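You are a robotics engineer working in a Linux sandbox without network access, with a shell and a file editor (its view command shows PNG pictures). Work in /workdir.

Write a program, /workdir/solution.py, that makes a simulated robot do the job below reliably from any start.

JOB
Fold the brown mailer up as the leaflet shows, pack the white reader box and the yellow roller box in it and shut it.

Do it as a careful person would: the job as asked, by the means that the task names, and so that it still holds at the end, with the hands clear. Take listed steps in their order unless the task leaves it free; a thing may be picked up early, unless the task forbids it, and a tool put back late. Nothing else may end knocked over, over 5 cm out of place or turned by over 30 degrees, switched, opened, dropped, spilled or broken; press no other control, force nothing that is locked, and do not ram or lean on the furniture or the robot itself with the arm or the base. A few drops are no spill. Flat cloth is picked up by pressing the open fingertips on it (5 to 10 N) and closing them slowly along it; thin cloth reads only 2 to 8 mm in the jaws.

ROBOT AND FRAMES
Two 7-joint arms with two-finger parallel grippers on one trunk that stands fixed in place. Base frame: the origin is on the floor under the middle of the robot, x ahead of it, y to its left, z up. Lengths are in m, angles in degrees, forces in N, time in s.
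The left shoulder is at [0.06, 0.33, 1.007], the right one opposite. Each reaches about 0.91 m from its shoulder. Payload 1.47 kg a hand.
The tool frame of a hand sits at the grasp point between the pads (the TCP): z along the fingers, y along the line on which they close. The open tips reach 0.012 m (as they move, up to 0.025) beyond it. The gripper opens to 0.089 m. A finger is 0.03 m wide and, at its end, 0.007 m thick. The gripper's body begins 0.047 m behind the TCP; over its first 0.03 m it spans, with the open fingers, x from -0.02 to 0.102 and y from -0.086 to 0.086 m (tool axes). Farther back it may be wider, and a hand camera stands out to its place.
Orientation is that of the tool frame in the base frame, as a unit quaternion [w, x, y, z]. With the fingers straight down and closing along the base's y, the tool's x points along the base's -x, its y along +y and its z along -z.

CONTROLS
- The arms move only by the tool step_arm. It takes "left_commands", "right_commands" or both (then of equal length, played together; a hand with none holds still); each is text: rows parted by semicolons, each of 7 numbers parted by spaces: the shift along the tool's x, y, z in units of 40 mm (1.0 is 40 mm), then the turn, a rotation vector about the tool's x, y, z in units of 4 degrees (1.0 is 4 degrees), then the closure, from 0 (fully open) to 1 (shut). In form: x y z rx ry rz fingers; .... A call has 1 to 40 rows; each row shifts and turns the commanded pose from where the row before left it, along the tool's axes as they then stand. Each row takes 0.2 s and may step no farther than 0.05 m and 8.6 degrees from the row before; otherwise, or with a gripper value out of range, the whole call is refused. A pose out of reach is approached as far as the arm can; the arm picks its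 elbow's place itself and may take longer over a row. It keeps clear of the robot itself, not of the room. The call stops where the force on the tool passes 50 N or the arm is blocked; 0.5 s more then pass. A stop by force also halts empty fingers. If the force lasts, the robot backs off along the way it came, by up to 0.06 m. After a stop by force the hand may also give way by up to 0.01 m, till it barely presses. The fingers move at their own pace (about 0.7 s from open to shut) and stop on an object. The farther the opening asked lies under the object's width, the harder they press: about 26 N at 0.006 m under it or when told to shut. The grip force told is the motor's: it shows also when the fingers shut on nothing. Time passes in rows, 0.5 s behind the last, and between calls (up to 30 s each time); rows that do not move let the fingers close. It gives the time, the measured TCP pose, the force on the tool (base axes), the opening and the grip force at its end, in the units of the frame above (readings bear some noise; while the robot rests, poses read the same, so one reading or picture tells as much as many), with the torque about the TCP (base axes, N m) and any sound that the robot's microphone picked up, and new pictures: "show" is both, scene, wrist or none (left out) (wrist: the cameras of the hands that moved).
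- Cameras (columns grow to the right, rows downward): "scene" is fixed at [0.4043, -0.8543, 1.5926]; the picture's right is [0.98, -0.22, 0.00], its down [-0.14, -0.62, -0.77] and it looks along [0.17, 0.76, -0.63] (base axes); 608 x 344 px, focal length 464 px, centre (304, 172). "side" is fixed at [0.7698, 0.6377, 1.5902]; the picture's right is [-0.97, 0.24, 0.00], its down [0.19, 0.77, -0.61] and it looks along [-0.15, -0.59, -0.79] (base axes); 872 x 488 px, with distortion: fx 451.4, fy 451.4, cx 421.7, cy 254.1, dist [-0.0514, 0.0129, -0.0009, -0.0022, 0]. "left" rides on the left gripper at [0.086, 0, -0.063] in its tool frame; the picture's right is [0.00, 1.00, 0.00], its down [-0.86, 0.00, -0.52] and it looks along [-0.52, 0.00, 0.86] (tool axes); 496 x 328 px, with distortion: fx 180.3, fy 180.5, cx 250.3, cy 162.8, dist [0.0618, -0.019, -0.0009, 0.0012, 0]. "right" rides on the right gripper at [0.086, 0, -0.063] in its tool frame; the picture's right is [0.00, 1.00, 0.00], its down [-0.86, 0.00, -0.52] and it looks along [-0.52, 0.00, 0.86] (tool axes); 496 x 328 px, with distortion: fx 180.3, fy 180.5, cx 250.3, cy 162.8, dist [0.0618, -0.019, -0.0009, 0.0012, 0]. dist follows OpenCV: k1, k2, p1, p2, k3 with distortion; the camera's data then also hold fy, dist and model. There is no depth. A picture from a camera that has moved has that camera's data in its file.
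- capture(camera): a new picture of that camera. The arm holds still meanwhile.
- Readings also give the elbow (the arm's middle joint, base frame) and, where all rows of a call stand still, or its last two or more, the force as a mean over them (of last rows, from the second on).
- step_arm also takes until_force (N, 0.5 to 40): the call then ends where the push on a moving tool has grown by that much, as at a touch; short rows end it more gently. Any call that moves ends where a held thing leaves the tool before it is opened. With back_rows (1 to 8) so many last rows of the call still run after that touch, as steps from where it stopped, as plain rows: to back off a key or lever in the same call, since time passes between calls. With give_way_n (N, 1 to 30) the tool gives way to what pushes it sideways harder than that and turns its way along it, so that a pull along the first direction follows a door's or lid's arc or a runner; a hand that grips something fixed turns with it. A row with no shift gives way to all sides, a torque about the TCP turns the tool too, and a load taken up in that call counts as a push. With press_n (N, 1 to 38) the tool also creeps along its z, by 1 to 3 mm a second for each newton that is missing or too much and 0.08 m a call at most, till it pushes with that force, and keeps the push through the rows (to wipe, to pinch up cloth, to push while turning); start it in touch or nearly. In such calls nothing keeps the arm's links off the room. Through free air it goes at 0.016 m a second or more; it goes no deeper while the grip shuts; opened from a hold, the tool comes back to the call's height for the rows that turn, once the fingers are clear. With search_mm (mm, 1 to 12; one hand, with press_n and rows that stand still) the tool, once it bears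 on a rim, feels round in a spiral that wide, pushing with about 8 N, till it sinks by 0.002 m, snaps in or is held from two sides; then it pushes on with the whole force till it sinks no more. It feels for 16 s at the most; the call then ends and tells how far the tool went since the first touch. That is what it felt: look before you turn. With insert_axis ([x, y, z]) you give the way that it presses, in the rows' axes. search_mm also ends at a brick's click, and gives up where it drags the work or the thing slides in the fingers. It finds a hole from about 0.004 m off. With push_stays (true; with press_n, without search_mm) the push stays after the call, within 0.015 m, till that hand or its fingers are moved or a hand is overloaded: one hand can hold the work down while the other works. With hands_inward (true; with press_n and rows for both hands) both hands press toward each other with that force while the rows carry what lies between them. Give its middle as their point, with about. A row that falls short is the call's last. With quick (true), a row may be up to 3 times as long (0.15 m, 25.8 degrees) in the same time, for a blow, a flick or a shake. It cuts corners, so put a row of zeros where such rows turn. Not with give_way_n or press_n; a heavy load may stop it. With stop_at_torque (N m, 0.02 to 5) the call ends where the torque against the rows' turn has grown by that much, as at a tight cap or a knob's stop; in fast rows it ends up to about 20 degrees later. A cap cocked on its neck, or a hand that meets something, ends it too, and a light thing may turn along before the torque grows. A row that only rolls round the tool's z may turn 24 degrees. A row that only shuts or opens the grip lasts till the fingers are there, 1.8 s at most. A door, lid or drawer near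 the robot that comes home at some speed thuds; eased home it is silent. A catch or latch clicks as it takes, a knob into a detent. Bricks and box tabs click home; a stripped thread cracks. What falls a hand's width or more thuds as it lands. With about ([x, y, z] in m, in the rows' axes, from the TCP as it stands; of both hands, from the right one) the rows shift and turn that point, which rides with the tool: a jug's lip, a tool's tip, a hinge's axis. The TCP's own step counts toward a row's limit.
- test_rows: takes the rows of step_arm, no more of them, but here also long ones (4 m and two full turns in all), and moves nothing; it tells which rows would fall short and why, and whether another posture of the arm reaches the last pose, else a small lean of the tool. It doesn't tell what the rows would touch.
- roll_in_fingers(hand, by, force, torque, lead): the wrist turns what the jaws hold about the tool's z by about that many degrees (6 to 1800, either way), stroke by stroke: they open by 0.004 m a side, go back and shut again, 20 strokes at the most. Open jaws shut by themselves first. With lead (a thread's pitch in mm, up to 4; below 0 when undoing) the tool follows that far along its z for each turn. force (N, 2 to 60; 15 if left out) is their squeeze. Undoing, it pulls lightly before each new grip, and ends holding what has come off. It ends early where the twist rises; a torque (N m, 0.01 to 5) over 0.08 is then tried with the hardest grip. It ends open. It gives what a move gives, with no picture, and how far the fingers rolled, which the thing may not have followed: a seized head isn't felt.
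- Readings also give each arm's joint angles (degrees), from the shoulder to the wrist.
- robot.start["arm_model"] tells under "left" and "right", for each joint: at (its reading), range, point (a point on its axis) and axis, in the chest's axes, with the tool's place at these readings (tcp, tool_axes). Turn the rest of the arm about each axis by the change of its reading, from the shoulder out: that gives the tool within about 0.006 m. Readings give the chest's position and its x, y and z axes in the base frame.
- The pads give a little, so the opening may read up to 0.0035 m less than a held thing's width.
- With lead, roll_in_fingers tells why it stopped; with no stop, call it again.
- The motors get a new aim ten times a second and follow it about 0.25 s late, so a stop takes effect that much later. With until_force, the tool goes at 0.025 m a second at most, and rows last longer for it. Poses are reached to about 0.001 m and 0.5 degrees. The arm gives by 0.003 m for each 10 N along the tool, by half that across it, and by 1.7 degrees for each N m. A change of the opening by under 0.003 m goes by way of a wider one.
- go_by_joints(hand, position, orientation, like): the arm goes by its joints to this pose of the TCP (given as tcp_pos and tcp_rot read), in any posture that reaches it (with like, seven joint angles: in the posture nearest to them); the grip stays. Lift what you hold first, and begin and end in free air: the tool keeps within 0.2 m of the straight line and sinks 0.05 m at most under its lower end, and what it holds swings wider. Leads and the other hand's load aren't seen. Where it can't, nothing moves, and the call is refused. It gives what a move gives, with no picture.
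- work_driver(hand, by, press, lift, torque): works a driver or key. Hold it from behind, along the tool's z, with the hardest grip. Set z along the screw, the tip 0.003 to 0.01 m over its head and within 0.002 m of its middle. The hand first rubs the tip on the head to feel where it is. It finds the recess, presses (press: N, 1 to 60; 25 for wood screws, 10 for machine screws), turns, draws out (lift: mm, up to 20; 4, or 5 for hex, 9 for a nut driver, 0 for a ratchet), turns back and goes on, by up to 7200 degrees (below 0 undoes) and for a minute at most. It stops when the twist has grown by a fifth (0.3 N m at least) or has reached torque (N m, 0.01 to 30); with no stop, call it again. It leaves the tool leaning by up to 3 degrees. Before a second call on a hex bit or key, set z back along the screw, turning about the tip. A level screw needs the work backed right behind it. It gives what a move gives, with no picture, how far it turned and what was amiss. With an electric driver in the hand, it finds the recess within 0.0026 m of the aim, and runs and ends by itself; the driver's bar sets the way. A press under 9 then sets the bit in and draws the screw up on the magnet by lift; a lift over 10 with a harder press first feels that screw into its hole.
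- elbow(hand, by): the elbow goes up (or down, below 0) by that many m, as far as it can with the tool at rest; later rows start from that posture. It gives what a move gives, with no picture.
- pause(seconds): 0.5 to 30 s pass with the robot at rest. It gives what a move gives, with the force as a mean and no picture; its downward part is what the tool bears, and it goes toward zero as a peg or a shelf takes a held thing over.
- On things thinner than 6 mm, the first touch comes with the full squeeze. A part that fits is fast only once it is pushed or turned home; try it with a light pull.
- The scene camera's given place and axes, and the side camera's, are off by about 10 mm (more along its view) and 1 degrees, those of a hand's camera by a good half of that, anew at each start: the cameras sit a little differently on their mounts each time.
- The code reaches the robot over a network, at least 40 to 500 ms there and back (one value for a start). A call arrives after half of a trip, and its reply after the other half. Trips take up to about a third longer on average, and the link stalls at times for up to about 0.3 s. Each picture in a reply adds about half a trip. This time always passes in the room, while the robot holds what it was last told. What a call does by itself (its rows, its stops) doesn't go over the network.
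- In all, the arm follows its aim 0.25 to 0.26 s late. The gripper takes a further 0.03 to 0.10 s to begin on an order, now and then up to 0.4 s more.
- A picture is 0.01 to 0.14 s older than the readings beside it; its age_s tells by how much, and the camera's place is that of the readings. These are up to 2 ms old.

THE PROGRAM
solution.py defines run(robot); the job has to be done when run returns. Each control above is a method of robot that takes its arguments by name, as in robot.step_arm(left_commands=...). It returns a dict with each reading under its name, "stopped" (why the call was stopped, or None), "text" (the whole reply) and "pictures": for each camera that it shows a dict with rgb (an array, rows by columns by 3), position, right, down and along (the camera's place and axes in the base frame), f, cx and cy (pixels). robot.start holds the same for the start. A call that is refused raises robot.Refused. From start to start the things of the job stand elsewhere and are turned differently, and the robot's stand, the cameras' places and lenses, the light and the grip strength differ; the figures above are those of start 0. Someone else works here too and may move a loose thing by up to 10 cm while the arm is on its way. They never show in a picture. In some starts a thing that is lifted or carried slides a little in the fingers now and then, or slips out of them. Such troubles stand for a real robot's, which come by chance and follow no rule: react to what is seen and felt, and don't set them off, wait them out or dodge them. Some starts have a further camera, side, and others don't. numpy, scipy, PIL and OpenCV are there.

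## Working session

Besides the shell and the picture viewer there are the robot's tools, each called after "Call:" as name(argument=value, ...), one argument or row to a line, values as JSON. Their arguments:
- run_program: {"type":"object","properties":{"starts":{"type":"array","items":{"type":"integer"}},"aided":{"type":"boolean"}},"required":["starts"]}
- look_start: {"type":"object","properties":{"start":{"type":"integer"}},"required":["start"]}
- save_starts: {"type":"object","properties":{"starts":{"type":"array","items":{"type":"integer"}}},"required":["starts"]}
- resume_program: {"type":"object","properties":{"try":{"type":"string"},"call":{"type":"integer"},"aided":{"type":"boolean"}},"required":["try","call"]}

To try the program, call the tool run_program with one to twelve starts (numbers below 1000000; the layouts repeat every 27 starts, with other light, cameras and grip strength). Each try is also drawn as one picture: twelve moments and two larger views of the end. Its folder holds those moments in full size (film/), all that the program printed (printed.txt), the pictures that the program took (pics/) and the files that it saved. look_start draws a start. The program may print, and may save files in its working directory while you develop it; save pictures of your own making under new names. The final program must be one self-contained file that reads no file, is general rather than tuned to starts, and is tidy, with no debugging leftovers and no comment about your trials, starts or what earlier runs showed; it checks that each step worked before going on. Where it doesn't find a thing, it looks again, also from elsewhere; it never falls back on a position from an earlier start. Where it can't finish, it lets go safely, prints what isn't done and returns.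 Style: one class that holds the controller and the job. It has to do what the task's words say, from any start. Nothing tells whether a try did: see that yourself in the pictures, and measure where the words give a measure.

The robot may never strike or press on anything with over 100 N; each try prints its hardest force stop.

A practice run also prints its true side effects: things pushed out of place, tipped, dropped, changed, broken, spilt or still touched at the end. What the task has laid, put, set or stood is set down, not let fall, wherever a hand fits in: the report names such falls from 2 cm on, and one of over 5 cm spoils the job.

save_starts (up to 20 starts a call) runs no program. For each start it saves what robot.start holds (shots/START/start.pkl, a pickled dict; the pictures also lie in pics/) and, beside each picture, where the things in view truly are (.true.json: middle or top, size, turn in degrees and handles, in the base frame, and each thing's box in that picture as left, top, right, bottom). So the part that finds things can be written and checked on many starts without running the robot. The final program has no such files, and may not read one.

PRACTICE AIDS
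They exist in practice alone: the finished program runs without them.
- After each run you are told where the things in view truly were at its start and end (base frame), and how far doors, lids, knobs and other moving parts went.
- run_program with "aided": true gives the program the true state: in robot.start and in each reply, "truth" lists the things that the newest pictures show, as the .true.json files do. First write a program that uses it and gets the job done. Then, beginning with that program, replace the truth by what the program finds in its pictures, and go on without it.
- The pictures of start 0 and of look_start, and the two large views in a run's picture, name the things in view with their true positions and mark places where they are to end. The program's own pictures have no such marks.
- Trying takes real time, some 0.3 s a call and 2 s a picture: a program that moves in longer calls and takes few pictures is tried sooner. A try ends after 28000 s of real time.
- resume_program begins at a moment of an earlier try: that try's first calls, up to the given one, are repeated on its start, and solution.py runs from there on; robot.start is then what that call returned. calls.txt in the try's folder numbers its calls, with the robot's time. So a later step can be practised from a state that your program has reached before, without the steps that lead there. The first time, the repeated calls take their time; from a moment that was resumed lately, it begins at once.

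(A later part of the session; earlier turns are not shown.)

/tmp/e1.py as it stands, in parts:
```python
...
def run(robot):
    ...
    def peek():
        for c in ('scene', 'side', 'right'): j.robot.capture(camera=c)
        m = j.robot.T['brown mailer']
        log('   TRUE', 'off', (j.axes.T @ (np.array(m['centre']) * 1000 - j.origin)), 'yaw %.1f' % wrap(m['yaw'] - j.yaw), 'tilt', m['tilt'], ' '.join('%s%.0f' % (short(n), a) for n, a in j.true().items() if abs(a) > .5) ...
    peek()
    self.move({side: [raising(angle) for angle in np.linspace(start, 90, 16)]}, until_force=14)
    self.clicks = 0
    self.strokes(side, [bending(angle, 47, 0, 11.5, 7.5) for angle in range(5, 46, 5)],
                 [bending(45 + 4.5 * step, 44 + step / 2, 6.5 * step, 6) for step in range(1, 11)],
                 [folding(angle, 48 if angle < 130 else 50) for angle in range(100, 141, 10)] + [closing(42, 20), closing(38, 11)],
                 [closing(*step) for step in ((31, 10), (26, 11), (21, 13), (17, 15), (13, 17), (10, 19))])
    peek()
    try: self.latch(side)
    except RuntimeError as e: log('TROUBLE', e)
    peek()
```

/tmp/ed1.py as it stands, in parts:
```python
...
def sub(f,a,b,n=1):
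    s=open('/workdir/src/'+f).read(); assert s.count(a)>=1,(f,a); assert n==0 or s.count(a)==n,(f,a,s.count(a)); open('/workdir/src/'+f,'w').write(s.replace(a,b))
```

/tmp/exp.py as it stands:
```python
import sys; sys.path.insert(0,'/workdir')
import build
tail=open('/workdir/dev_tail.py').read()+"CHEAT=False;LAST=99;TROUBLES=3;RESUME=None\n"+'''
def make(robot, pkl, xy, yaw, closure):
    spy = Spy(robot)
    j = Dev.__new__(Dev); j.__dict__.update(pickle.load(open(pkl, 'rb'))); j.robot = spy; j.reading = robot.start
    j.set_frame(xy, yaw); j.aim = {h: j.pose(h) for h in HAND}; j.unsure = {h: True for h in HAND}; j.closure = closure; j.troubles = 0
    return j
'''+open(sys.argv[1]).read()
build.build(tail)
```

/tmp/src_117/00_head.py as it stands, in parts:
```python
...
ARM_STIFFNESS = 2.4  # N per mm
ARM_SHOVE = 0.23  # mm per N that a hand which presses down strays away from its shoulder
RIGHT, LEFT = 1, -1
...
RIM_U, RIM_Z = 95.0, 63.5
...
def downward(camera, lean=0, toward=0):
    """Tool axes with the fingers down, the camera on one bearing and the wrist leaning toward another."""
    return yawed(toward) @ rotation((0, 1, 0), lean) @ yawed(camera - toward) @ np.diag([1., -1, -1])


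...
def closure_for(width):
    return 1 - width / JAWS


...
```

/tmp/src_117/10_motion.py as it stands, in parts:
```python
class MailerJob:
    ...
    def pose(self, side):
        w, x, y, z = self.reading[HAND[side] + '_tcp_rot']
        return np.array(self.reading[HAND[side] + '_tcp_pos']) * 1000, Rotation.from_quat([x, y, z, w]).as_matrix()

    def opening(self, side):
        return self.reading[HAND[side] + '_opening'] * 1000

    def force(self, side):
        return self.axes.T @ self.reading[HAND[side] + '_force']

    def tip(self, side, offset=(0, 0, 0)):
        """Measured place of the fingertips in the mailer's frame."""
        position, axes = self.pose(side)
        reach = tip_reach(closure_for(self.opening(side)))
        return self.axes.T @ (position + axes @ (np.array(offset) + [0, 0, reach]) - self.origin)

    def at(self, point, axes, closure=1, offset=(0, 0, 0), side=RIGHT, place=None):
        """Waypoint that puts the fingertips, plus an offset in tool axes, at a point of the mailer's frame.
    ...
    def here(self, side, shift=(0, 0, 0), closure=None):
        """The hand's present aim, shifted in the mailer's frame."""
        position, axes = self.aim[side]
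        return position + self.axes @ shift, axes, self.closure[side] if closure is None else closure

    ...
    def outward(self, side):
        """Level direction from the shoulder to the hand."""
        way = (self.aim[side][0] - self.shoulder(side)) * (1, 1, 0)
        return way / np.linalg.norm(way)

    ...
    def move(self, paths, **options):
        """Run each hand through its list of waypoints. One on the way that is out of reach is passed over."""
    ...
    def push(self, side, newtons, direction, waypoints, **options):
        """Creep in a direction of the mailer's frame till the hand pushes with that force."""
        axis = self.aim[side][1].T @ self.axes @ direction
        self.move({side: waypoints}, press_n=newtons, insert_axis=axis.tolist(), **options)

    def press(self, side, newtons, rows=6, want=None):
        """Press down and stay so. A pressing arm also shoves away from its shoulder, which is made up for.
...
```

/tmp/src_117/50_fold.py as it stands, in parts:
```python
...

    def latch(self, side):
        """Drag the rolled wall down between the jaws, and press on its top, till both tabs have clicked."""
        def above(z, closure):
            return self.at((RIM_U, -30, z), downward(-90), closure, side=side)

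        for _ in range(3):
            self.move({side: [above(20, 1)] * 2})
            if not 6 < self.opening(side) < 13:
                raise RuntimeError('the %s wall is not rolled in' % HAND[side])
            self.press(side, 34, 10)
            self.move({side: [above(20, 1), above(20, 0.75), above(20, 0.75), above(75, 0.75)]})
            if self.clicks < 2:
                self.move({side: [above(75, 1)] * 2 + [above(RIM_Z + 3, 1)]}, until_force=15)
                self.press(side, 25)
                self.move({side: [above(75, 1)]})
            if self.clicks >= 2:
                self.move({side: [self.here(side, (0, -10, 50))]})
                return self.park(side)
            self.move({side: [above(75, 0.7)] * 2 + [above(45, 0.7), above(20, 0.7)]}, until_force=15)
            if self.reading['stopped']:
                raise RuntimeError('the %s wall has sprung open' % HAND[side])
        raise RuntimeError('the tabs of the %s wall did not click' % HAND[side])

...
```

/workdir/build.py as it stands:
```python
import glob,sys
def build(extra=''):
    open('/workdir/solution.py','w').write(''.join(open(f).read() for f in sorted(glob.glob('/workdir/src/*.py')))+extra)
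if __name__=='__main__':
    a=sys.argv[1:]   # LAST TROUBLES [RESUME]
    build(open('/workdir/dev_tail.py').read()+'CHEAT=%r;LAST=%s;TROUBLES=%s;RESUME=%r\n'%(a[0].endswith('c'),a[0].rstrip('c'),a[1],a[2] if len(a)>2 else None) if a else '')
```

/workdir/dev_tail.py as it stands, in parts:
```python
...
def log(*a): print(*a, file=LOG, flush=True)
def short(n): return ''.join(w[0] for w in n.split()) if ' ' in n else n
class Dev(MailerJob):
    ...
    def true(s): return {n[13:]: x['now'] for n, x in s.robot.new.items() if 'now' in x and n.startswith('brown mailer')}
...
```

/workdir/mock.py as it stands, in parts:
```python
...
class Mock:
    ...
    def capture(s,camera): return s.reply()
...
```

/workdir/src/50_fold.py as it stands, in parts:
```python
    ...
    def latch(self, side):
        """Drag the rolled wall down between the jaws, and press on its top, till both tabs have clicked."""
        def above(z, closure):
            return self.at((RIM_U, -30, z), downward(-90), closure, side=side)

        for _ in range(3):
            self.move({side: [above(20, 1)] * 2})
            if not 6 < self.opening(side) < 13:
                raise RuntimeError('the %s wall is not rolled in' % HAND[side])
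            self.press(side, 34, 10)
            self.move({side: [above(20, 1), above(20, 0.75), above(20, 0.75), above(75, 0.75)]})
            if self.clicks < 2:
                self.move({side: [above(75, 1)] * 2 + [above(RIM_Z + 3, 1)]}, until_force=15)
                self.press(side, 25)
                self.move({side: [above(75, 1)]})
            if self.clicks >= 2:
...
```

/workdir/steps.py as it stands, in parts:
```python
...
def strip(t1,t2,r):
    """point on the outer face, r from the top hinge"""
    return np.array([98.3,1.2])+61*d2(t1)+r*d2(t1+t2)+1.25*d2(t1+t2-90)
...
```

```bash
cd /workdir; cp /tmp/sol_117.py solution.py; cat runs/119_start3028/log.txt | cut -c1-260
```

```text
start (np.float64(0.2784799790058514), np.float64(26.0))
frame [486.5  72.4 740. ] -90.89453020310437 dz -0.2784799790058514
   TRUE off [ 0.4 -1.5  1. ] yaw -0.1 tilt 0 lfe92 lbe92 low26 lwt1 riw1 liw1 fw91 rwt1 llw1 bw89 row31
 365.6 run:1825 R [109.4 -32.1 108.7] 0 F[ 1.  -0.1  0.7] L [-91.8  -0.7   5.2] 3 F[-2.3 -1.2 22.1] G23,24 lfe92 lbe92 low26 lwt1 riw4 liw1 fw91 rwt4 llw1 bw89 row88 rfe90
 368.1 run:1827 R [ 78.2 -31.6  89.7] 0 F[ 2.1 -1.   1.2] L [-91.8  -0.7   5.2] 3 F[-1.3 -0.1 21.1] G23,24 lfe92 lbe92 low26 riw13 rwt34 lwt1 rfe90 row90 liw1 rbe90 fw91
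 370.8 run:1827 R [ 87.6 -32.5  66.1] 65 F[-1.  -0.3  1.9] L [-91.8  -0.7   5.2] 3 F[-1.7 -0.7 21.3] G0,24 lfe92 lbe92 low26 rwt73 riw18 rfe90 row88 lwt1 rbe89 liw1 fw91
 372.8 run:1827 R [ 80.7 -31.2  14.9] 40 F[ 5.6 -1.2  6.9] L [-91.8  -0.7   5.2] 3 F[-1.1  0.6 21. ] G3,24 rfe90 lfe92 riw78 row90 lbe92 low26 rwt71 rbe90 lwt1 fw91 liw1 llw1
 374.7 run:1827 R [ 94.8 -33.1  17.6] 11 F[-0.8  0.5 -2. ] L [-91.9  -0.7   5.1] 4 F[-3.1 -1.  22.4] G3,24 rfe90 lfe92 riw110 row90 lbe92 low26 rwt69 rbe90 lwt1 liw1 fw91 llw1
   TRUE off [ 1.4 -2.5  3. ] yaw -1.1 tilt 1 rfe90 lfe92 riw110 row90 lbe92 low26 rwt69 rbe90 lwt1 liw1 fw91 llw1
 377.0 latch:1307 R [ 95.7 -32.   18.7] 10 F[ 1.6 -1.4  0. ] L [-91.8  -0.6   5.1] 4 F[-3.5 -1.  23. ] G28,24 rfe90 lfe92 riw111 row90 lbe92 low26 rwt69 rbe90 lwt1 liw1 fw91 llw1
 379.7 latch:1310 R [ 96.2 -31.3  14.8] 10 F[ 7.  -4.2 31.1] L [-91.9  -0.6   5.2] 3 F[-1.7  0.9 23.4] G28,24 rfe90 lfe92 riw110 row90 lbe92 low26 rwt70 rbe90 lwt1 liw1 fw91 llw1
 381.7 latch:1311 R [ 96.  -32.1  68.7] 22 F[ 1.3 -0.9  0.4] L [-91.8  -0.6   5.2] 3 F[-2.5  0.4 21.7] G0,23 lfe92 lbe92 low26 rwt40 riw64 rfe89 lwt1 row80 rbe88 liw1 fw91
 383.2 latch:1313 R [ 94.7 -29.6  65.7] 0 F[-0.4  0.1  0.3] L [-91.7  -0.5   5.2] 3 F[-1.7 -0.4 22.5] G21,24 lfe92 lbe92 low26 riw73 rwt43 rfe88 lwt1 row57 rbe86 liw1 fw91
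 385.1 latch:1314 R [ 94.2 -29.6  63. ] 0 F[ 2.6 -2.8 24.5] L [-91.7  -0.5   5.2] 3 F[-1.7  0.5 21.4] G21,24 lfe92 lbe92 low26 riw75 rwt44 rfe88 lwt1 row57 rbe87 liw1 fw91
 386.1 latch:1315 R [ 97.1 -30.9  70.1] 0 F[-0.2  0.3  0.9] L [-91.7  -0.5   5.2] 3 F[-2.4  0.1 22.2] G20,24 lfe92 lbe92 low26 riw70 rwt42 lwt1 rfe88 row54 rbe86 liw1 fw91
 388.4 latch:1319 R [ 90.4 -29.7  63.8] 26 F[ 0.7 -0.5  1.9] L [-91.7  -0.5   5.2] 3 F[-1.9 -0.8 22.6] G0,24 lfe92 lbe92 low26 riw81 rfe88 rwt39 lwt1 row55 rbe86 liw1 fw91 
   !! stopped in row 3 (right hand): the force on the tool changed by as much as was asked; the commanded pose now lies on the row's line, as far along as the tool got
TROUBLE the right wall has sprung open
   TRUE off [ 1.4 -1.5  1. ] yaw -0.1 tilt 0 lfe92 lbe92 low26 riw81 rfe88 rwt39 lwt1 row55 rbe86 liw1 fw91 llw1
```

```bash
cd /workdir; for f in $(ls -d runs/0[89]*/log.txt runs/1[01]*/log.txt 2>/dev/null); do if grep -q " latch:" $f; then echo $f; grep -A1 " latch:" $f | grep -v '^--' | python -c "
import sys,re
n=0
for l in sys.stdin:
    if '!!' in l:
        if 'heard' in l: print('        ',l.strip()[:70])
    elif 'latch:' in l:
        m=re.match(r'\s*(\S+) latch:(\d+) R (\[.*?\]) (\d+) F(\[.*?\]) L (\[.*?\]) (\d+) F(\[.*?\]) G(\S+)(.*)',l)
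        right=abs(float(m[6][1:-1].split()[2])-5)<3 and n<7
        a=' '.join(x for x in m[10].split() if re.match('rwt|riw' if right else 'lwt|liw',x))
        n+=1
        if n<=3: print('  ',m[2],*( (m[3],m[4],m[5]) if right else (m[6],m[7],m[8])),m[9],a)
" ; fi; done 2>&1 | tail -120
```

```text
runs/082_start2997/log.txt
   1319 [ 95.7 -29.8  17.7] 9 [-1.  -0.5 -4.4] 28,22 riw110 rwt71
   1322 [ 96.1 -29.5  12.7] 9 [ 5.8 -4.6 32.4] 28,22 riw105 rwt76
   1323 [ 96.3 -30.8  65.4] 22 [ 0.2  0.6 -0.8] 0,22 rwt77 riw102
         !! heard: click, click
         !! heard: click, click
runs/082_start3002/log.txt
   1319 [ 95.7 -30.5  17.5] 9 [-1.1 -0.8 -3.9] 22,21 riw110 rwt70
   1322 [ 95.9 -29.9  12.5] 9 [ 8.  -5.8 33.7] 22,21 riw100 rwt81
         !! heard: click, click
   1323 [ 98.2 -32.3  69.6] 22 [-0.1 -0.1 -0.5] 0,21 rwt81 riw98
         !! heard: click, click
runs/082_start3003/log.txt
   1319 [ 95.3 -29.4  19.5] 10 [2.5 0.6 0.1] 28,25 riw100 rwt80
   1322 [ 95.3 -29.7  18.2] 10 [ 6.  -2.  33.5] 28,24 riw100 rwt81
   1323 [ 96.8 -29.9  69.2] 23 [0.  0.1 0.8] 0,25 rwt81 riw98
         !! heard: click, click
runs/082_start3005/log.txt
   1319 [ 95.6 -30.   17.9] 10 [ 0.5 -1.6 -3.6] 28,25 riw110 rwt70
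   1322 [ 96.1 -29.7  11.9] 10 [ 5.9 -5.9 34.5] 28,26 riw100 rwt80
         !! heard: click, click
   1323 [ 97.  -30.8  73. ] 23 [-0.3 -0.8  0.4] 0,25 rwt80 riw99
         !! heard: click, click
runs/082_start3006/log.txt
   1319 [ 95.4 -29.6  17. ] 10 [ 1.7 -0.7 -4.5] 25,23 riw109 rwt71
   1322 [ 95.9 -28.9   9.9] 9 [ 8.8 -5.4 33.3] 25,22 riw100 rwt81
         !! heard: click, click
   1323 [ 96.3 -30.6  72.5] 22 [ 0.3 -0.  -0.2] 0,23 rwt81 riw98
         !! heard: click, click
runs/082_start3007/log.txt
   1319 [ 95.1 -29.6  18.8] 10 [ 3.6 -1.   0.6] 22,14 riw101 rwt80
   1322 [ 95.1 -28.3   5.8] 10 [ 4.2  1.5 26. ] 22,14 riw99 rwt81
         !! heard: click, click
   1323 [ 96.1 -30.   67.1] 22 [ 0.2  0.5 -0.8] 0,14 rwt81 riw98
         !! heard: click, click
runs/082_start3008/log.txt
   1319 [ 94.9 -30.9  17.2] 9 [-1.4 -0.6 -4.8] 21,21 riw110 rwt70
   1322 [ 95.5 -28.2   4.3] 9 [ 2.1 -1.3 28.1] 22,21 riw99 rwt81
         !! heard: click, click
   1323 [ 95.4 -31.2  66.1] 23 [-0.5 -0.8 -1.4] 0,21 rwt82 riw98
         !! heard: click, click
runs/082_start3009/log.txt
   1319 [ 95.7 -30.3  17.2] 9 [-1.  -1.9 -3.9] 28,22 riw107 rwt73
   1322 [ 96.1 -29.5  12.1] 9 [ 5.1 -9.5 34.4] 28,23 riw100 rwt81
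         !! heard: click, click
   1323 [ 95.6 -33.2  67.8] 22 [-0.6  0.7  0. ] 0,22 rwt81 riw99
         !! heard: click, click
runs/082_start3010/log.txt
   1319 [ 95.5 -30.2  16.3] 10 [-2.3 -1.2 -3.7] 20,11 riw109 rwt71
   1322 [ 96.2 -28.5   5.5] 9 [ 2.6 -4.3 30.8] 19,10 riw98 rwt82
         !! heard: click, click
   1323 [ 94.5 -31.5  71.9] 23 [ 0.8  0.7 -1.4] 0,10 rwt82 riw97
         !! heard: click, click
runs/082_start3011/log.txt
   1319 [ 96.3 -29.1  16.8] 10 [-4.6  0.1 -3.8] 26,20 riw109 rwt71
   1322 [ 96.8 -28.2   9.7] 9 [ 1.9 -6.6 33.4] 26,20 riw99 rwt81
         !! heard: click, click
   1323 [ 96.7 -32.6  70.1] 22 [-0.3 -0.3 -0.4] 0,20 rwt81 riw98
         !! heard: click, click
runs/085_start3005/log.txt
   1319 [ 95.2 -30.1  18.1] 10 [-0.6 -1.5 -0.2] 28,25 riw114 rwt66
   1322 [ 95.4 -29.8  16. ] 10 [ 3.6 -7.1 36.6] 28,25 riw112 rwt68
   1323 [ 96.6 -31.8  73.1] 22 [0.5 0.3 0.1] 0,25 riw69 rwt38
runs/094_start3003/log.txt
   1306 [ 94.9 -30.1  19.5] 10 [-0.3  0.9 -1. ] 28,26 riw101 rwt79
   1309 [ 95.2 -29.9  18.3] 10 [ 3.5 -3.2 33.3] 28,26 riw100 rwt80
         !! heard: click, click
   1310 [ 95.7 -30.9  68. ] 22 [-0.1 -0.2 -0.6] 0,25 rwt81 riw99
         !! heard: click, click
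runs/094_start3005/log.txt
   1306 [ 96.2 -30.   17.2] 10 [-2.3  0.3 -3.8] 23,25 riw110 rwt70
   1309 [ 96.5 -29.3  10.5] 10 [ 4.6 -5.2 33.4] 23,25 riw99 rwt81
         !! heard: click, click
   1310 [ 96.1 -31.5  71.8] 22 [0.5 0.4 0.3] 0,25 rwt81 riw98
         !! heard: click, click
runs/094_start3008/log.txt
   1306 [ 95.  -29.9  16.8] 9 [ 0.1  0.1 -4.1] 28,22 riw110 rwt70
   1309 [ 95.4 -28.6  10.8] 9 [ 4.7 -5.6 33.7] 28,22 riw100 rwt81
         !! heard: click, click
   1310 [ 95.8 -31.8  68.9] 22 [-0.1  0.7 -0.2] 0,22 rwt81 riw98
         !! heard: click, click
runs/094_start3010/log.txt
   1306 [ 95.5 -30.9  17.3] 9 [ 0.7  0.  -4.3] 19,12 riw109 rwt71
   1309 [ 95.8 -29.2   5.8] 9 [ 4.  -1.2 29.3] 18,11 riw98 rwt82
         !! heard: click, click
   1310 [ 95.2 -30.2  70.9] 22 [-0.2  0.2 -0.1] 0,12 rwt82 riw98
         !! heard: click, click
runs/119_start3028/log.txt
   1307 [ 95.7 -32.   18.7] 10 [ 1.6 -1.4  0. ] 28,24 riw111 rwt69
   1310 [ 96.2 -31.3  14.8] 10 [ 7.  -4.2 31.1] 28,24 riw110 rwt70
   1311 [ 96.  -32.1  68.7] 22 [ 1.3 -0.9  0.4] 0,23 rwt40 riw64
```

```bash
cd /workdir; python - <<'E'
s=open('/tmp/e1.py').read()
base=s[:s.index("    peek()\n    try: self.latch")]
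open('/tmp/base.py','w').write(base)
open('/tmp/e1.py','w').write(base+'''
    def above(z, closure):
        return self.at((RIM_U, -30, z), downward(-90), closure, side=side)
    self.move({side: [above(20, 1)] * 2})
    width = self.opening(side)
    self.press(side, 34, 10)
    for squeeze in (5, 4, 3, 2):
        if self.clicks >= 2: break
        log('squeeze', squeeze)
        self.push(side, 36, (0, 0, -1), [self.here(side, closure=closure_for(width - squeeze))] * 8, push_stays=True)
    self.move({side: [above(20, self.closure[side]), above(20, 0.75), above(20, 0.75), above(75, 0.75)]})
    peek()
''')
E
python /tmp/exp.py /tmp/e1.py
```

```text
(no output)
```

Call:
resume_program(
  try="117_start3028",
  call=190,
  aided=true,
)

```text
start 3028: the program ran to its end; ended at 393 s after 19 calls; force stops 0; side effects: spares is still touched; spares left front ear is still touched; spares left back ear is still touched; spares left side is still touched; picture: runs/120_start3028/film.png
truly, at the start (base frame, m): brown mailer middle [0.514, 0.111, 0.741], turned -93.0 degrees; white reader box middle [0.703, -0.194, 0.749], turned 62.0 degrees; brown mailer inside top [0.518, 0.11, 0.743], turned -93.0 degrees; yellow roller box middle [0.736, 0.317, 0.749], turned 137.0 degrees; cover sheet middle [0.56, 0.67, 0.776], turned 0.0 degrees; sheet rest middle [0.56, 0.67, 0.757], turned 0.0 degrees; red keypad box middle [0.503, 0.412, 0.749], turned -91.0 degrees; blue battery middle [0.538, -0.269, 0.749], turned -64.0 degrees; short divider middle [0.4, 0.97, 0.756], turned -90.0 degrees; short divider middle [0.43, 0.97, 0.756], turned -90.0 degrees; green display box middle [0.405, -0.256, 0.749], turned -71.0 degrees
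truly, at the end (base frame, m): brown mailer middle [0.485, 0.071, 0.742], turned -91.0 degrees; white reader box middle [0.703, -0.194, 0.749], turned 62.0 degrees; brown mailer inside top [0.489, 0.071, 0.743], turned -91.0 degrees; yellow roller box middle [0.736, 0.317, 0.749], turned 137.0 degrees; brown mailer left front ear middle [0.456, 0.166, 0.77], turned to 92.1 degrees (shut 90.0, open 0.0); brown mailer left back ear middle [0.519, 0.164, 0.771], turned to 92.1 degrees (shut 90.0, open 0.0); brown mailer left outer wall middle [0.488, 0.197, 0.755], turned to 25.6 degrees (shut 90.0, open 0.0); brown mailer right wall top middle [0.483, -0.024, 0.804], turned to 76.4 degrees (shut 90.0, open 0.0); brown mailer left wall top middle [0.488, 0.227, 0.769], turned to 1.1 degrees (shut 90.0, open 0.0); brown mailer right inner wall middle [0.483, -0.02, 0.774], turned to 102.7 degrees (shut 90.0, open 0.0); brown mailer right outer wall middle [0.483, -0.027, 0.773], turned to 89.7 degrees (shut 90.0, open 0.0); brown mailer right lid wing middle [0.542, -0.04, 0.858], turned to 0.2 degrees (shut 90.0, open 0.0); brown mailer left inner wall middle [0.489, 0.257, 0.785], turned to 1.2 degrees (shut 90.0, open 0.0); brown mailer front wall middle [0.429, 0.072, 0.772], turned to 91.3 degrees (shut 90.0, open 0.0); brown mailer left lid wing middle [0.546, 0.179, 0.858], turned to 0.7 degrees (shut 90.0, open 0.0); brown mailer back wall middle [0.542, 0.07, 0.772], turned to 88.6 degrees (shut 90.0, open 0.0)
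truly, parts that move: brown mailer left front ear turns from 90 (shut) to 0 (open) degrees: 92.3 at the start, 92.1 to 92.3 on the way, 92.1 at the end; brown mailer left back ear turns from 90 (shut) to 0 (open) degrees: 92.3 at the start, 92.1 to 92.3 on the way, 92.1 at the end; brown mailer left outer wall turns from 90 (shut) to 0 (open) degrees: 25.6 at the start, 25.6 to 25.6 on the way, 25.6 at the end; brown mailer left wall top turns from 90 (shut) to 0 (open) degrees: 1.2 at the start, 1.1 to 1.2 on the way, 1.1 at the end; brown mailer right inner wall turns from 90 (shut) to 0 (open) degrees: 1.2 at the start, 1.2 to 110.5 on the way, 102.7 at the end; brown mailer left inner wall turns from 90 (shut) to 0 (open) degrees: 1.2 at the start, 1.2 to 1.2 on the way, 1.2 at the end; brown mailer front wall turns from 90 (shut) to 0 (open) degrees: 91.3 at the start, 91.3 to 91.4 on the way, 91.3 at the end; brown mailer right wall top turns from 90 (shut) to 0 (open) degrees: 1.2 at the start, 1.2 to 80.6 on the way, 76.4 at the end
```

```bash
cd /workdir; cp /tmp/sol_117.py solution.py; tail -n +8 runs/120_start3028/log.txt | cut -c1-220
```

```text
   !! stopped in row 7 (right hand): the held thing left the tool; the commanded pose is now the measured one
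 374.8 run:1827 R [ 81.9 -28.3  12.1] 38 F[0.3 2.1 2.8] L [-91.8  -0.7   5.3] 3 F[-1.7 -0.9 21.5] G0,24 rfe90 riw70 lfe92 row90 lbe92 low26 rwt81 rbe90 lwt1 fw91 liw1 llw1
 376.6 run:1827 R [ 95.  -29.9  17.2] 11 F[-2.9  1.5 -4.8] L [-91.9  -0.7   5.3] 4 F[-3.6 -0.2 22.7] G4,24 rfe90 riw110 row90 lfe92 lbe92 low26 rwt69 rbe90 lwt1 liw1 fw91 llw1
 377.9 run:1834 R [ 95.8 -29.7  17.1] 10 F[-3.2  0.6 -6. ] L [-91.6  -0.7   5.3] 4 F[-3.4 -0.9 23.5] G25,24 rfe90 riw110 row90 lfe92 lbe92 low26 rwt70 rbe90 lwt1 liw1 fw91 llw1
 380.6 run:1836 R [ 96.4 -29.3  10.8] 9 F[ 4.2 -4.5 31.4] L [-91.4  -0.7   5.2] 3 F[-1.2 -0.1 21.5] G25,24 rfe90 riw106 lfe92 row90 lbe92 low26 rwt74 rbe90 lwt1 liw1 fw91 llw1
squeeze 5
 382.9 run:1840 R [ 96.3 -28.6   2.7] 10 F[ 4.4 -5.5 35.8] L [-91.5  -0.7   5.2] 3 F[-1.   1.6 21.1] G15,23 rfe90 row90 lfe92 riw103 lbe92 low26 rwt77 rbe90 lwt1 liw1 fw91 llw1
squeeze 4
 385.1 run:1840 R [ 96.3 -28.6   2.6] 10 F[ 6.3 -5.9 38.1] L [-91.5  -0.7   5.2] 3 F[-1.1  0.8 21. ] G11,24 rfe90 row90 lfe92 riw103 lbe92 low26 rwt77 rbe90 lwt1 liw1 fw91 llw1
squeeze 3
 387.4 run:1840 R [ 96.1 -28.5   2.6] 10 F[ 6.  -5.4 36. ] L [-91.6  -0.7   5.2] 3 F[-1.8  0.4 20.9] G9,24 rfe90 row90 lfe92 riw103 lbe92 low26 rwt77 rbe90 lwt1 liw1 fw91 llw1
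squeeze 2
 389.7 run:1840 R [ 95.8 -28.4   2.4] 10 F[ 5.4 -5.  35.8] L [-91.6  -0.7   5.2] 3 F[-1.7  1.2 21.4] G8,24 rfe90 row90 lfe92 riw103 lbe92 low26 rwt77 rbe90 lwt1 liw1 fw91 llw1
 391.8 run:1841 R [ 93.8 -26.6  68.4] 22 F[0.7 0.3 0.3] L [-91.6  -0.7   5.2] 3 F[-1.1 -0.7 22.6] G0,24 lfe92 lbe92 low26 rwt76 rfe90 lwt1 riw103 row90 rbe90 liw1 fw91
   TRUE off [ 1.4 -1.5  2. ] yaw -0.1 tilt 0 lfe92 lbe92 low26 rwt76 rfe90 lwt1 riw103 row90 rbe90 liw1 fw91 llw1 bw89
```

```bash
cd /workdir; tail -n 24 runs/119_start3028/calls.txt | tr '\n' ';'; cat > /tmp/base2.py <<'E'
def setup(robot):
    j = make(robot, '/workdir/runs/118_start3028/stage8.pkl', (486.5, 72.4), -90.89, {1: 1, -1: 1})
    j.holds = {RIGHT: None, LEFT: 'ears'}
    j.clicks = 0
    position, axes = j.pose(RIGHT); push = np.array(j.reading['right_force'])
    j.aim[RIGHT] = position - (push / ARM_STIFFNESS + ARM_SHOVE * push[2] * j.outward(RIGHT)), axes
    def peek():
        for c in ('scene', 'right'): j.robot.capture(camera=c)
        log('   TRUE', ' '.join('%s%.0f' % (short(n), a) for n, a in j.true().items() if abs(a) > .5))
    def above(z, closure):
        return j.at((RIM_U, -30, z), downward(-90), closure, side=RIGHT)
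    log('start', j.tip(RIGHT), j.force(RIGHT), j.opening(RIGHT), j.reading['right_grip_force'])
    return j, peek, above
E
cat /tmp/base2.py > /tmp/e1.py; cat >> /tmp/e1.py <<'E'
def run(robot):
    self, peek, above = setup(robot); side = RIGHT
    width = self.opening(side)
    for squeeze in (width, 7, 6, 5, 4):
        if self.clicks >= 2 or self.tip(side)[2] < 6: break
        log('squeeze', squeeze)
        self.push(side, 38, (0, 0, -1), [self.here(side, closure=closure_for(width - squeeze))] * 6, push_stays=True)
    self.move({side: [above(20, self.closure[side]), above(20, 0.75), above(20, 0.75), above(75, 0.75)]})
    peek()
E
python /tmp/exp.py /tmp/e1.py
```

```text
188 354.8 s capture;189 355.1 s capture;190 356.7 s step_arm;191 356.9 s capture;192 357.2 s capture;193 357.5 s capture;194 365.6 s step_arm;195 368.1 s step_arm;196 370.8 s step_arm;197 372.8 s step_arm;198 374.7 s step_arm;199 374.9 s capture;200 375.2 s capture;201 375.6 s capture;202 377.0 s step_arm;203 379.7 s step_arm;204 381.7 s step_arm;205 383.2 s step_arm;206 385.1 s step_arm;207 386.1 s step_arm;208 388.4 s step_arm;209 388.6 s capture;210 388.9 s capture;211 389.1 s capture;
```

Call:
resume_program(
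  try="119_start3028",
  call=203,
  aided=true,
)

```text
start 3028: the program ran to its end; ended at 388 s after 6 calls; force stops 0; side effects: spares is still touched; spares left front ear is still touched; spares left back ear is still touched; spares left side is still touched; picture: runs/121_start3028/film.png
truly, at the start (base frame, m): brown mailer middle [0.514, 0.111, 0.741], turned -93.0 degrees; white reader box middle [0.703, -0.194, 0.749], turned 62.0 degrees; brown mailer inside top [0.518, 0.11, 0.743], turned -93.0 degrees; yellow roller box middle [0.736, 0.317, 0.749], turned 137.0 degrees; cover sheet middle [0.56, 0.67, 0.776], turned 0.0 degrees; sheet rest middle [0.56, 0.67, 0.757], turned 0.0 degrees; red keypad box middle [0.503, 0.412, 0.749], turned -91.0 degrees; blue battery middle [0.538, -0.269, 0.749], turned -64.0 degrees; short divider middle [0.4, 0.97, 0.756], turned -90.0 degrees; short divider middle [0.43, 0.97, 0.756], turned -90.0 degrees; green display box middle [0.405, -0.256, 0.749], turned -71.0 degrees
truly, at the end (base frame, m): brown mailer middle [0.484, 0.071, 0.742], turned -91.0 degrees; white reader box middle [0.703, -0.194, 0.749], turned 62.0 degrees; brown mailer inside top [0.488, 0.071, 0.743], turned -91.0 degrees; yellow roller box middle [0.736, 0.317, 0.749], turned 137.0 degrees; brown mailer left front ear middle [0.456, 0.166, 0.77], turned to 92.1 degrees (shut 90.0, open 0.0); brown mailer left back ear middle [0.519, 0.164, 0.771], turned to 91.9 degrees (shut 90.0, open 0.0); brown mailer left outer wall middle [0.488, 0.197, 0.755], turned to 25.6 degrees (shut 90.0, open 0.0); brown mailer right wall top middle [0.482, -0.024, 0.804], turned to 76.8 degrees (shut 90.0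, open 0.0); brown mailer right front ear middle [0.451, -0.023, 0.77], turned to 89.5 degrees (shut 90.0, open 0.0); brown mailer left wall top middle [0.488, 0.228, 0.769], turned to 1.1 degrees (shut 90.0, open 0.0); brown mailer right inner wall middle [0.482, -0.02, 0.774], turned to 102.4 degrees (shut 90.0, open 0.0); brown mailer right outer wall middle [0.482, -0.027, 0.773], turned to 89.7 degrees (shut 90.0, open 0.0); brown mailer right back ear middle [0.514, -0.025, 0.772], turned to 89.5 degrees (shut 90.0, open 0.0); brown mailer right lid wing middle [0.541, -0.04, 0.858], turned to 0.2 degrees (shut 90.0, open 0.0); brown mailer left inner wall middle [0.489, 0.257, 0.785], turned to 1.2 degrees (shut 90.0, open 0.0); brown mailer front wall middle [0.429, 0.073, 0.772], turned to 91.3 degrees (shut 90.0, open 0.0)
truly, parts that move: brown mailer left front ear turns from 90 (shut) to 0 (open) degrees: 92.3 at the start, 92.1 to 92.3 on the way, 92.1 at the end; brown mailer left back ear turns from 90 (shut) to 0 (open) degrees: 92.3 at the start, 91.9 to 92.3 on the way, 91.9 at the end; brown mailer left outer wall turns from 90 (shut) to 0 (open) degrees: 25.6 at the start, 25.6 to 25.6 on the way, 25.6 at the end; brown mailer left wall top turns from 90 (shut) to 0 (open) degrees: 1.2 at the start, 1.1 to 1.2 on the way, 1.1 at the end; brown mailer right inner wall turns from 90 (shut) to 0 (open) degrees: 1.2 at the start, 1.2 to 110.8 on the way, 102.4 at the end; brown mailer left inner wall turns from 90 (shut) to 0 (open) degrees: 1.2 at the start, 1.2 to 1.2 on the way, 1.2 at the end; brown mailer front wall turns from 90 (shut) to 0 (open) degrees: 91.3 at the start, 91.3 to 91.4 on the way, 91.3 at the end; brown mailer right wall top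 turns from 90 (shut) to 0 (open) degrees: 1.2 at the start, 1.2 to 77.9 on the way, 76.8 at the end
```

```bash
cd /workdir; cp /tmp/sol_117.py solution.py; cat runs/121_start3028/log.txt | cut -c1-220
```

```text
start [ 96.1 -31.2  14.7] [ 6.2 -5.1 31.2] 9.4 27.8
squeeze 9.4
 381.6 run:1804 R [ 96.  -30.9  14.2] 9 F[ 9.4 -7.5 37.5] L [-92.   -0.6   5.2] 3 F[-2.9 -0.2 21.6] G28,24 rfe90 lfe92 riw110 row90 lbe92 low26 rwt70 rbe90 lwt1 liw1 fw91 llw1
squeeze 7
 383.5 run:1804 R [ 95.9 -30.6  13.4] 9 F[ 9.6 -7.9 36.8] L [-92.1  -0.6   5.2] 3 F[-2.6  0.8 21.5] G28,23 rfe90 lfe92 riw108 row90 lbe92 low26 rwt72 rbe90 lwt1 liw1 fw91 llw1
squeeze 6
 385.4 run:1804 R [ 95.6 -29.9   2.8] 9 F[ 9.9 -6.  37.3] L [-92.2  -0.5   5.3] 3 F[-1.4  0.2 22.3] G18,24 rfe90 lfe92 row90 riw102 lbe92 low26 rwt78 rbe90 lwt1 liw1 fw91 llw1
 387.2 run:1805 R [ 95.8 -33.2  68.3] 23 F[-0.1  0.2  0.8] L [-91.8  -0.6   5.2] 3 F[-3.1 -0.4 22.5] G0,24 lfe92 lbe92 low26 rwt77 rfe90 lwt1 riw102 row90 rbe90 liw1 fw91
   TRUE lfe92 lbe92 low26 rwt77 lwt1 rfe90 riw102 row90 rbe90 liw1 fw91
```

```bash
cd /workdir; python - <<'E'
exec(open('/tmp/ed1.py').read())
sub('50_fold.py', '''            self.press(side, 34, 10)
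            self.move({side: [above(20, 1), above(20, 0.75), above(20, 0.75), above(75, 0.75)]})
''', '''            self.press(side, 34, 10)
            self.ease_till_sliding(side)
            self.move({side: [above(20, self.closure[side]), above(20, 0.75), above(20, 0.75), above(75, 0.75)]})
''')
sub('50_fold.py', '''    def latch(self, side):
''', '''    def ease_till_sliding(self, side):
        """The inner wall goes down only while the jaws slide on the outer one, so a grip that sticks is eased."""
        width = self.opening(side)
        for squeeze in (6, 5, 4):
            if self.clicks < 2 and self.tip(side)[2] > 9:
                self.push(side, 36, (0, 0, -1), [self.here(side, closure=closure_for(width - squeeze))] * 6,
                          push_stays=True)

    def latch(self, side):
''')
E
cat /tmp/base2.py > /tmp/e1.py; cat >> /tmp/e1.py <<'E'
def run(robot):
    self, peek, above = setup(robot); side = RIGHT
    real = self.move; skip = [2]
    def move(*a, **k):
        if skip[0]: skip[0] -= 1; return
        return real(*a, **k)
    self.move = move
    self.latch(side)
    peek()
E
python /tmp/exp.py /tmp/e1.py
```

```text
(no output)
```

Call:
resume_program(
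  try="119_start3028",
  call=203,
  aided=true,
)

```text
start 3028: the program ran to its end; ended at 392 s after 9 calls; force stops 0; side effects: spares is still touched; spares left front ear is still touched; spares left back ear is still touched; spares left side is still touched; picture: runs/122_start3028/film.png
truly, at the start (base frame, m): brown mailer middle [0.514, 0.111, 0.741], turned -93.0 degrees; white reader box middle [0.703, -0.194, 0.749], turned 62.0 degrees; brown mailer inside top [0.518, 0.11, 0.743], turned -93.0 degrees; yellow roller box middle [0.736, 0.317, 0.749], turned 137.0 degrees; cover sheet middle [0.56, 0.67, 0.776], turned 0.0 degrees; sheet rest middle [0.56, 0.67, 0.757], turned 0.0 degrees; red keypad box middle [0.503, 0.412, 0.749], turned -91.0 degrees; blue battery middle [0.538, -0.269, 0.749], turned -64.0 degrees; short divider middle [0.4, 0.97, 0.756], turned -90.0 degrees; short divider middle [0.43, 0.97, 0.756], turned -90.0 degrees; green display box middle [0.405, -0.256, 0.749], turned -71.0 degrees
truly, at the end (base frame, m): brown mailer middle [0.485, 0.071, 0.742], turned -91.0 degrees; white reader box middle [0.703, -0.194, 0.749], turned 62.0 degrees; brown mailer inside top [0.489, 0.071, 0.743], turned -91.0 degrees; yellow roller box middle [0.736, 0.317, 0.749], turned 137.0 degrees; brown mailer left front ear middle [0.456, 0.166, 0.77], turned to 92.1 degrees (shut 90.0, open 0.0); brown mailer left back ear middle [0.519, 0.164, 0.771], turned to 92.1 degrees (shut 90.0, open 0.0); brown mailer left outer wall middle [0.488, 0.197, 0.755], turned to 25.6 degrees (shut 90.0, open 0.0); brown mailer left wall top middle [0.488, 0.228, 0.769], turned to 1.1 degrees (shut 90.0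, open 0.0); brown mailer left inner wall middle [0.489, 0.257, 0.785], turned to 1.2 degrees (shut 90.0, open 0.0); brown mailer front wall middle [0.429, 0.072, 0.772], turned to 91.3 degrees (shut 90.0, open 0.0); brown mailer left lid wing middle [0.546, 0.18, 0.858], turned to 0.7 degrees (shut 90.0, open 0.0); brown mailer back wall middle [0.542, 0.07, 0.772], turned to 88.6 degrees (shut 90.0, open 0.0); brown mailer lid middle [0.544, 0.07, 0.858], turned to 0.2 degrees (shut 90.0, open 0.0); brown mailer right lid wing middle [0.542, -0.039, 0.859], turned to 0.2 degrees (shut 90.0, open 0.0); brown mailer right inner wall middle [0.483, -0.02, 0.773], turned to 93.0 degrees (shut 90.0, open 0.0); brown mailer right wall top middle [0.483, -0.024, 0.803], turned to 86.3 degrees (shut 90.0, open 0.0)
truly, parts that move: brown mailer right front ear turns from 90 (shut) to 0 (open) degrees: 89.6 at the start, 89.5 to 90 on the way, 89.5 at the end; brown mailer left front ear turns from 90 (shut) to 0 (open) degrees: 92.2 at the start, 92.1 to 92.2 on the way, 92.1 at the end; brown mailer right inner wall turns from 90 (shut) to 0 (open) degrees: 110.3 at the start, 93 to 110.3 on the way, 93 at the end; brown mailer right outer wall turns from 90 (shut) to 0 (open) degrees: 90 at the start, 89.6 to 90.4 on the way, 89.6 at the end; brown mailer left back ear turns from 90 (shut) to 0 (open) degrees: 92.2 at the start, 92.1 to 92.2 on the way, 92.1 at the end; brown mailer left outer wall turns from 90 (shut) to 0 (open) degrees: 25.6 at the start, 25.6 to 25.6 on the way, 25.6 at the end; brown mailer right wall top turns from 90 (shut) to 0 (open) degrees: 69.8 at the start, 69.8 to 86.7 on the way, 86.3 at the end; brown mailer left wall top turns from 90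 (shut) to 0 (open) degrees: 1.2 at the start, 1.1 to 1.2 on the way, 1.1 at the end
```

```bash
cd /workdir; cp /tmp/sol_117.py solution.py; cat runs/122_start3028/log.txt | cut -c1-220; ls runs/085_start3005; grep -n " latch:" runs/085_start3005/log.txt | cut -c1-60; cat runs/085_start3005/printed.txt
```

```text
start [ 96.1 -31.2  14.7] [ 6.2 -5.1 31.2] 9.4 27.8
 381.6 ease_till_sliding:1306 R [ 96.  -29.8   3.9] 9 F[ 8.5 -3.7 32.6] L [-92.   -0.6   5.2] 3 F[-3.  -0.5 22.1] G17,24 rfe90 lfe92 row90 riw109 lbe92 low26 rwt71 lwt1 liw1 fw91 llw1 bw89
 383.5 latch:1320 R [ 95.9 -32.7  67.3] 23 F[ 0.  -0.7  0.5] L [-91.9  -0.6   5.2] 3 F[-1.7 -0.5 21.7] G0,23 lfe92 lbe92 low26 rwt71 rfe90 lwt1 riw108 row90 liw1 fw91 llw1
 385.0 latch:1322 R [ 95.2 -29.4  66.2] 0 F[-0.6  0.1 -0.3] L [-91.9  -0.6   5.2] 3 F[-2.8 -1.7 22.8] G23,24 lfe92 lbe92 low26 rwt71 rfe90 riw108 lwt1 row90 liw1 fw91 llw1
 386.9 latch:1323 R [ 93.6 -28.9  64. ] 0 F[ 0.6 -2.3 22.7] L [-91.9  -0.6   5.3] 3 F[-2.8  0.4 21.6] G22,24 lfe92 lbe92 low26 rwt87 rfe90 riw94 row90 lwt1 liw1 fw91 llw1 
   !! heard: click, click
 387.8 latch:1324 R [ 97.2 -30.8  67.7] 0 F[-0.3 -0.4 -0.2] L [-91.9  -0.6   5.2] 3 F[-2.1  0.3 22.1] G22,24 lfe92 lbe92 low26 rwt86 rfe90 lwt1 riw93 row90 liw1 fw91 llw1
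 388.8 latch:1326 R [ 97.2 -41.5 118.3] 0 F[-0.   0.5 -0.4] L [-91.8  -0.6   5.2] 3 F[-3.   0.4 22.3] G23,24 lfe92 lbe92 low26 lwt1 rwt86 liw1 fw91 llw1 bw88 rfe90 riw93
 391.1 latch:1327 R [197.7 -26.1 210.9] 0 F[-0.8  0.2 -0.7] L [-91.8  -0.5   5.2] 3 F[-2.5 -0.4 23.3] G23,24 lfe92 lbe92 low26 lwt1 liw1 fw91 llw1 bw89 riw93 rfe90
   TRUE lfe92 lbe92 low26 lwt1 liw1 fw91 llw1 bw89 riw93 rfe90 rwt86
calls.txt
film
film.png
log.txt
pics
printed.txt
raw.txt
solution.py
1: 379.5 latch:1319 R [ 95.2 -30.1  18.1] 10 F[-0.6 -1.5 -0.
2: 382.1 latch:1322 R [ 95.4 -29.8  16. ] 10 F[ 3.6 -7.1 36.
3: 383.9 latch:1323 R [ 96.6 -31.8  73.1] 22 F[0.5 0.3 0.1] 
4: 385.2 latch:1325 R [ 93.9 -29.3  66.9] 0 F[-0.3 -0.   0. 
5: 387.0 latch:1326 R [ 93.8 -29.4  63.3] 0 F[ 1.1 -0.6 23.1
6: 387.9 latch:1327 R [ 95.8 -30.8  70.8] 0 F[-0.3 -0.9  0.3
7: 389.2 latch:1331 R [ 93.  -29.   65.6] 27 F[ 0.5 -1.4  3.
the arm was stopped: stopped in row 4 (right hand): the force on the tool passed its limit at 50 N (the readings are from after the stop); the commanded pose is now the measured one
```

```bash
cd /workdir; cat /tmp/base2.py > /tmp/e1.py; cat >> /tmp/e1.py <<'E'
def run(robot):
    self, peek, above = setup(robot); side = RIGHT
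    width = self.opening(side)
    self.push(side, 36, (0, 0, -1), [self.here(side)] * 4, push_stays=True)
    for _ in range(5):
        if self.clicks >= 2 or self.tip(side)[2] < 9: break
        more = (44 - self.force(side)[2]) / ARM_STIFFNESS
        log('more', more)
        self.move({side: [self.here(side, (0, 0, -more * s)) for s in (0.4, 0.8, 1, 1)]})
    self.move({side: [above(20, self.closure[side]), above(20, 0.75), above(20, 0.75), above(75, 0.75)]})
    peek()
E
python /tmp/exp.py /tmp/e1.py
```

```text
(no output)
```

Call:
resume_program(
  try="119_start3028",
  call=203,
  aided=true,
)

```text
start 3028: the program ran to its end; ended at 388 s after 7 calls; force stops 0; side effects: spares is still touched; spares left front ear is still touched; spares left back ear is still touched; spares left side is still touched; picture: runs/123_start3028/film.png
truly, at the start (base frame, m): brown mailer middle [0.514, 0.111, 0.741], turned -93.0 degrees; white reader box middle [0.703, -0.194, 0.749], turned 62.0 degrees; brown mailer inside top [0.518, 0.11, 0.743], turned -93.0 degrees; yellow roller box middle [0.736, 0.317, 0.749], turned 137.0 degrees; cover sheet middle [0.56, 0.67, 0.776], turned 0.0 degrees; sheet rest middle [0.56, 0.67, 0.757], turned 0.0 degrees; red keypad box middle [0.503, 0.412, 0.749], turned -91.0 degrees; blue battery middle [0.538, -0.269, 0.749], turned -64.0 degrees; short divider middle [0.4, 0.97, 0.756], turned -90.0 degrees; short divider middle [0.43, 0.97, 0.756], turned -90.0 degrees; green display box middle [0.405, -0.256, 0.749], turned -71.0 degrees
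truly, at the end (base frame, m): brown mailer middle [0.485, 0.072, 0.742], turned -91.0 degrees; white reader box middle [0.703, -0.194, 0.749], turned 62.0 degrees; brown mailer inside top [0.489, 0.071, 0.743], turned -91.0 degrees; yellow roller box middle [0.736, 0.317, 0.749], turned 137.0 degrees; brown mailer left front ear middle [0.456, 0.166, 0.77], turned to 92.2 degrees (shut 90.0, open 0.0); brown mailer left back ear middle [0.519, 0.165, 0.771], turned to 92.2 degrees (shut 90.0, open 0.0); brown mailer left outer wall middle [0.488, 0.198, 0.755], turned to 25.6 degrees (shut 90.0, open 0.0); brown mailer right wall top middle [0.483, -0.023, 0.804], turned to 75.5 degrees (shut 90.0, open 0.0); brown mailer right front ear middle [0.452, -0.023, 0.77], turned to 89.5 degrees (shut 90.0, open 0.0); brown mailer left wall top middle [0.488, 0.228, 0.769], turned to 1.1 degrees (shut 90.0, open 0.0); brown mailer right inner wall middle [0.483, -0.02, 0.775], turned to 103.7 degrees (shut 90.0, open 0.0); brown mailer right outer wall middle [0.483, -0.027, 0.773], turned to 89.7 degrees (shut 90.0, open 0.0); brown mailer left inner wall middle [0.489, 0.258, 0.785], turned to 1.2 degrees (shut 90.0, open 0.0); brown mailer right lid wing middle [0.542, -0.039, 0.858], turned to 0.2 degrees (shut 90.0, open 0.0); brown mailer front wall middle [0.429, 0.073, 0.772], turned to 91.3 degrees (shut 90.0, open 0.0); brown mailer left lid wing middle [0.546, 0.18, 0.858], turned to 0.7 degrees (shut 90.0, open 0.0)
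truly, parts that move: brown mailer right front ear turns from 90 (shut) to 0 (open) degrees: 89.6 at the start, 89.5 to 89.6 on the way, 89.5 at the end; brown mailer left front ear turns from 90 (shut) to 0 (open) degrees: 92.2 at the start, 92.2 to 92.2 on the way, 92.2 at the end; brown mailer right inner wall turns from 90 (shut) to 0 (open) degrees: 110.3 at the start, 103.7 to 110.3 on the way, 103.7 at the end; brown mailer right outer wall turns from 90 (shut) to 0 (open) degrees: 90 at the start, 89.7 to 90 on the way, 89.7 at the end; brown mailer left back ear turns from 90 (shut) to 0 (open) degrees: 92.2 at the start, 92.2 to 92.2 on the way, 92.2 at the end; brown mailer left outer wall turns from 90 (shut) to 0 (open) degrees: 25.6 at the start, 25.6 to 25.6 on the way, 25.6 at the end; brown mailer right wall top turns from 90 (shut) to 0 (open) degrees: 69.8 at the start, 69.8 to 75.5 on the way, 75.5 at the end; brown mailer left wall top turns from 90 (shut) to 0 (open) degrees: 1.2 at the start, 1.1 to 1.2 on the way, 1.1 at the end
```

```bash
cd /workdir; cp /tmp/sol_117.py solution.py; cat runs/123_start3028/log.txt | cut -c1-220
```

```text
start [ 96.1 -31.2  14.7] [ 6.2 -5.1 31.2] 9.4 27.8
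 381.2 run:1810 R [ 96.1 -31.1  14.6] 9 F[ 8.6 -5.5 35.9] L [-92.   -0.6   5.2] 3 F[-2.9 -0.1 21.8] G27,24 rfe90 lfe92 riw110 row90 lbe92 low26 rwt70 lwt1 liw1 fw91 llw1 bw89
more 3.375000000000001
 382.6 run:1815 R [ 95.9 -30.9  12.9] 9 F[10.8 -6.2 39. ] L [-92.1  -0.6   5.2] 3 F[-2.   0.5 21.1] G28,24 rfe90 lfe92 riw109 row90 lbe92 low26 rwt71 lwt1 liw1 fw91 llw1 bw89
more 2.0833333333333335
 384.1 run:1815 R [ 95.7 -30.4  10.8] 9 F[10.7 -5.7 39.3] L [-92.1  -0.5   5.2] 3 F[-2.7  0.9 21.1] G27,24 rfe90 lfe92 riw107 row90 lbe92 low26 rwt73 lwt1 liw1 fw91 llw1 bw89
more 1.9583333333333346
 385.6 run:1815 R [ 95.7 -29.8   8.7] 9 F[ 9.4 -7.  38.5] L [-92.2  -0.5   5.2] 3 F[-3.2  0.8 21.2] G28,24 rfe90 lfe92 riw105 row90 lbe92 low26 rwt75 lwt1 liw1 fw91 llw1 bw89
 387.5 run:1816 R [ 97.6 -32.2  68.3] 22 F[-0.5 -0.2  0.7] L [-92.1  -0.5   5.2] 3 F[-2.9 -0.  22.2] G0,24 lfe92 lbe92 low26 rwt76 rfe90 lwt1 riw104 row90 liw1 fw91 llw1
   TRUE lfe92 lbe92 low26 rwt76 rfe90 lwt1 riw104 row90 liw1 fw91 llw1
```

```bash
cd /workdir; python - <<'E'
exec(open('/tmp/ed1.py').read())
sub('50_fold.py', '''            self.press(side, 34, 10)
            self.ease_till_sliding(side)
''', '''            self.drag_wall(side)
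''')
sub('50_fold.py', '''    def ease_till_sliding(self, side):
        """The inner wall goes down only while the jaws slide on the outer one, so a grip that sticks is eased."""
        width = self.opening(side)
        for squeeze in (6, 5, 4):
            if self.clicks < 2 and self.tip(side)[2] > 9:
                self.push(side, 36, (0, 0, -1), [self.here(side, closure=closure_for(width - squeeze))] * 6,
                          push_stays=True)
''', '''    def drag_wall(self, side):
        """Press the gripped wall down. Its inner half follows only while the jaws slide on the outer one;
        so where they stick, the push grows by steps, and at last the grip is eased."""
        self.press(side, 34, 10)
        for closure in [1] * 7 + [closure_for(self.opening(side) - 6)] * 2:
            if self.clicks >= 2 or self.tip(side)[2] < 6.5:
                return
            more = 0.3 * max(44 - self.force(side)[2], 0)
            self.move({side: [self.here(side, (0, 0, -more * share), closure) for share in (0.5, 1, 1)]},
                      until_force=15)
''')
E
cat /tmp/base2.py > /tmp/e1.py; cat >> /tmp/e1.py <<'E'
def run(robot):
    self, peek, above = setup(robot); side = RIGHT
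    real = self.move; skip = [2]
    def move(*a, **k):
        if skip[0]: skip[0] -= 1; return
        return real(*a, **k)
    self.move = move
    self.latch(side)
    peek()
E
python /tmp/exp.py /tmp/e1.py
```

```text
(no output)
```

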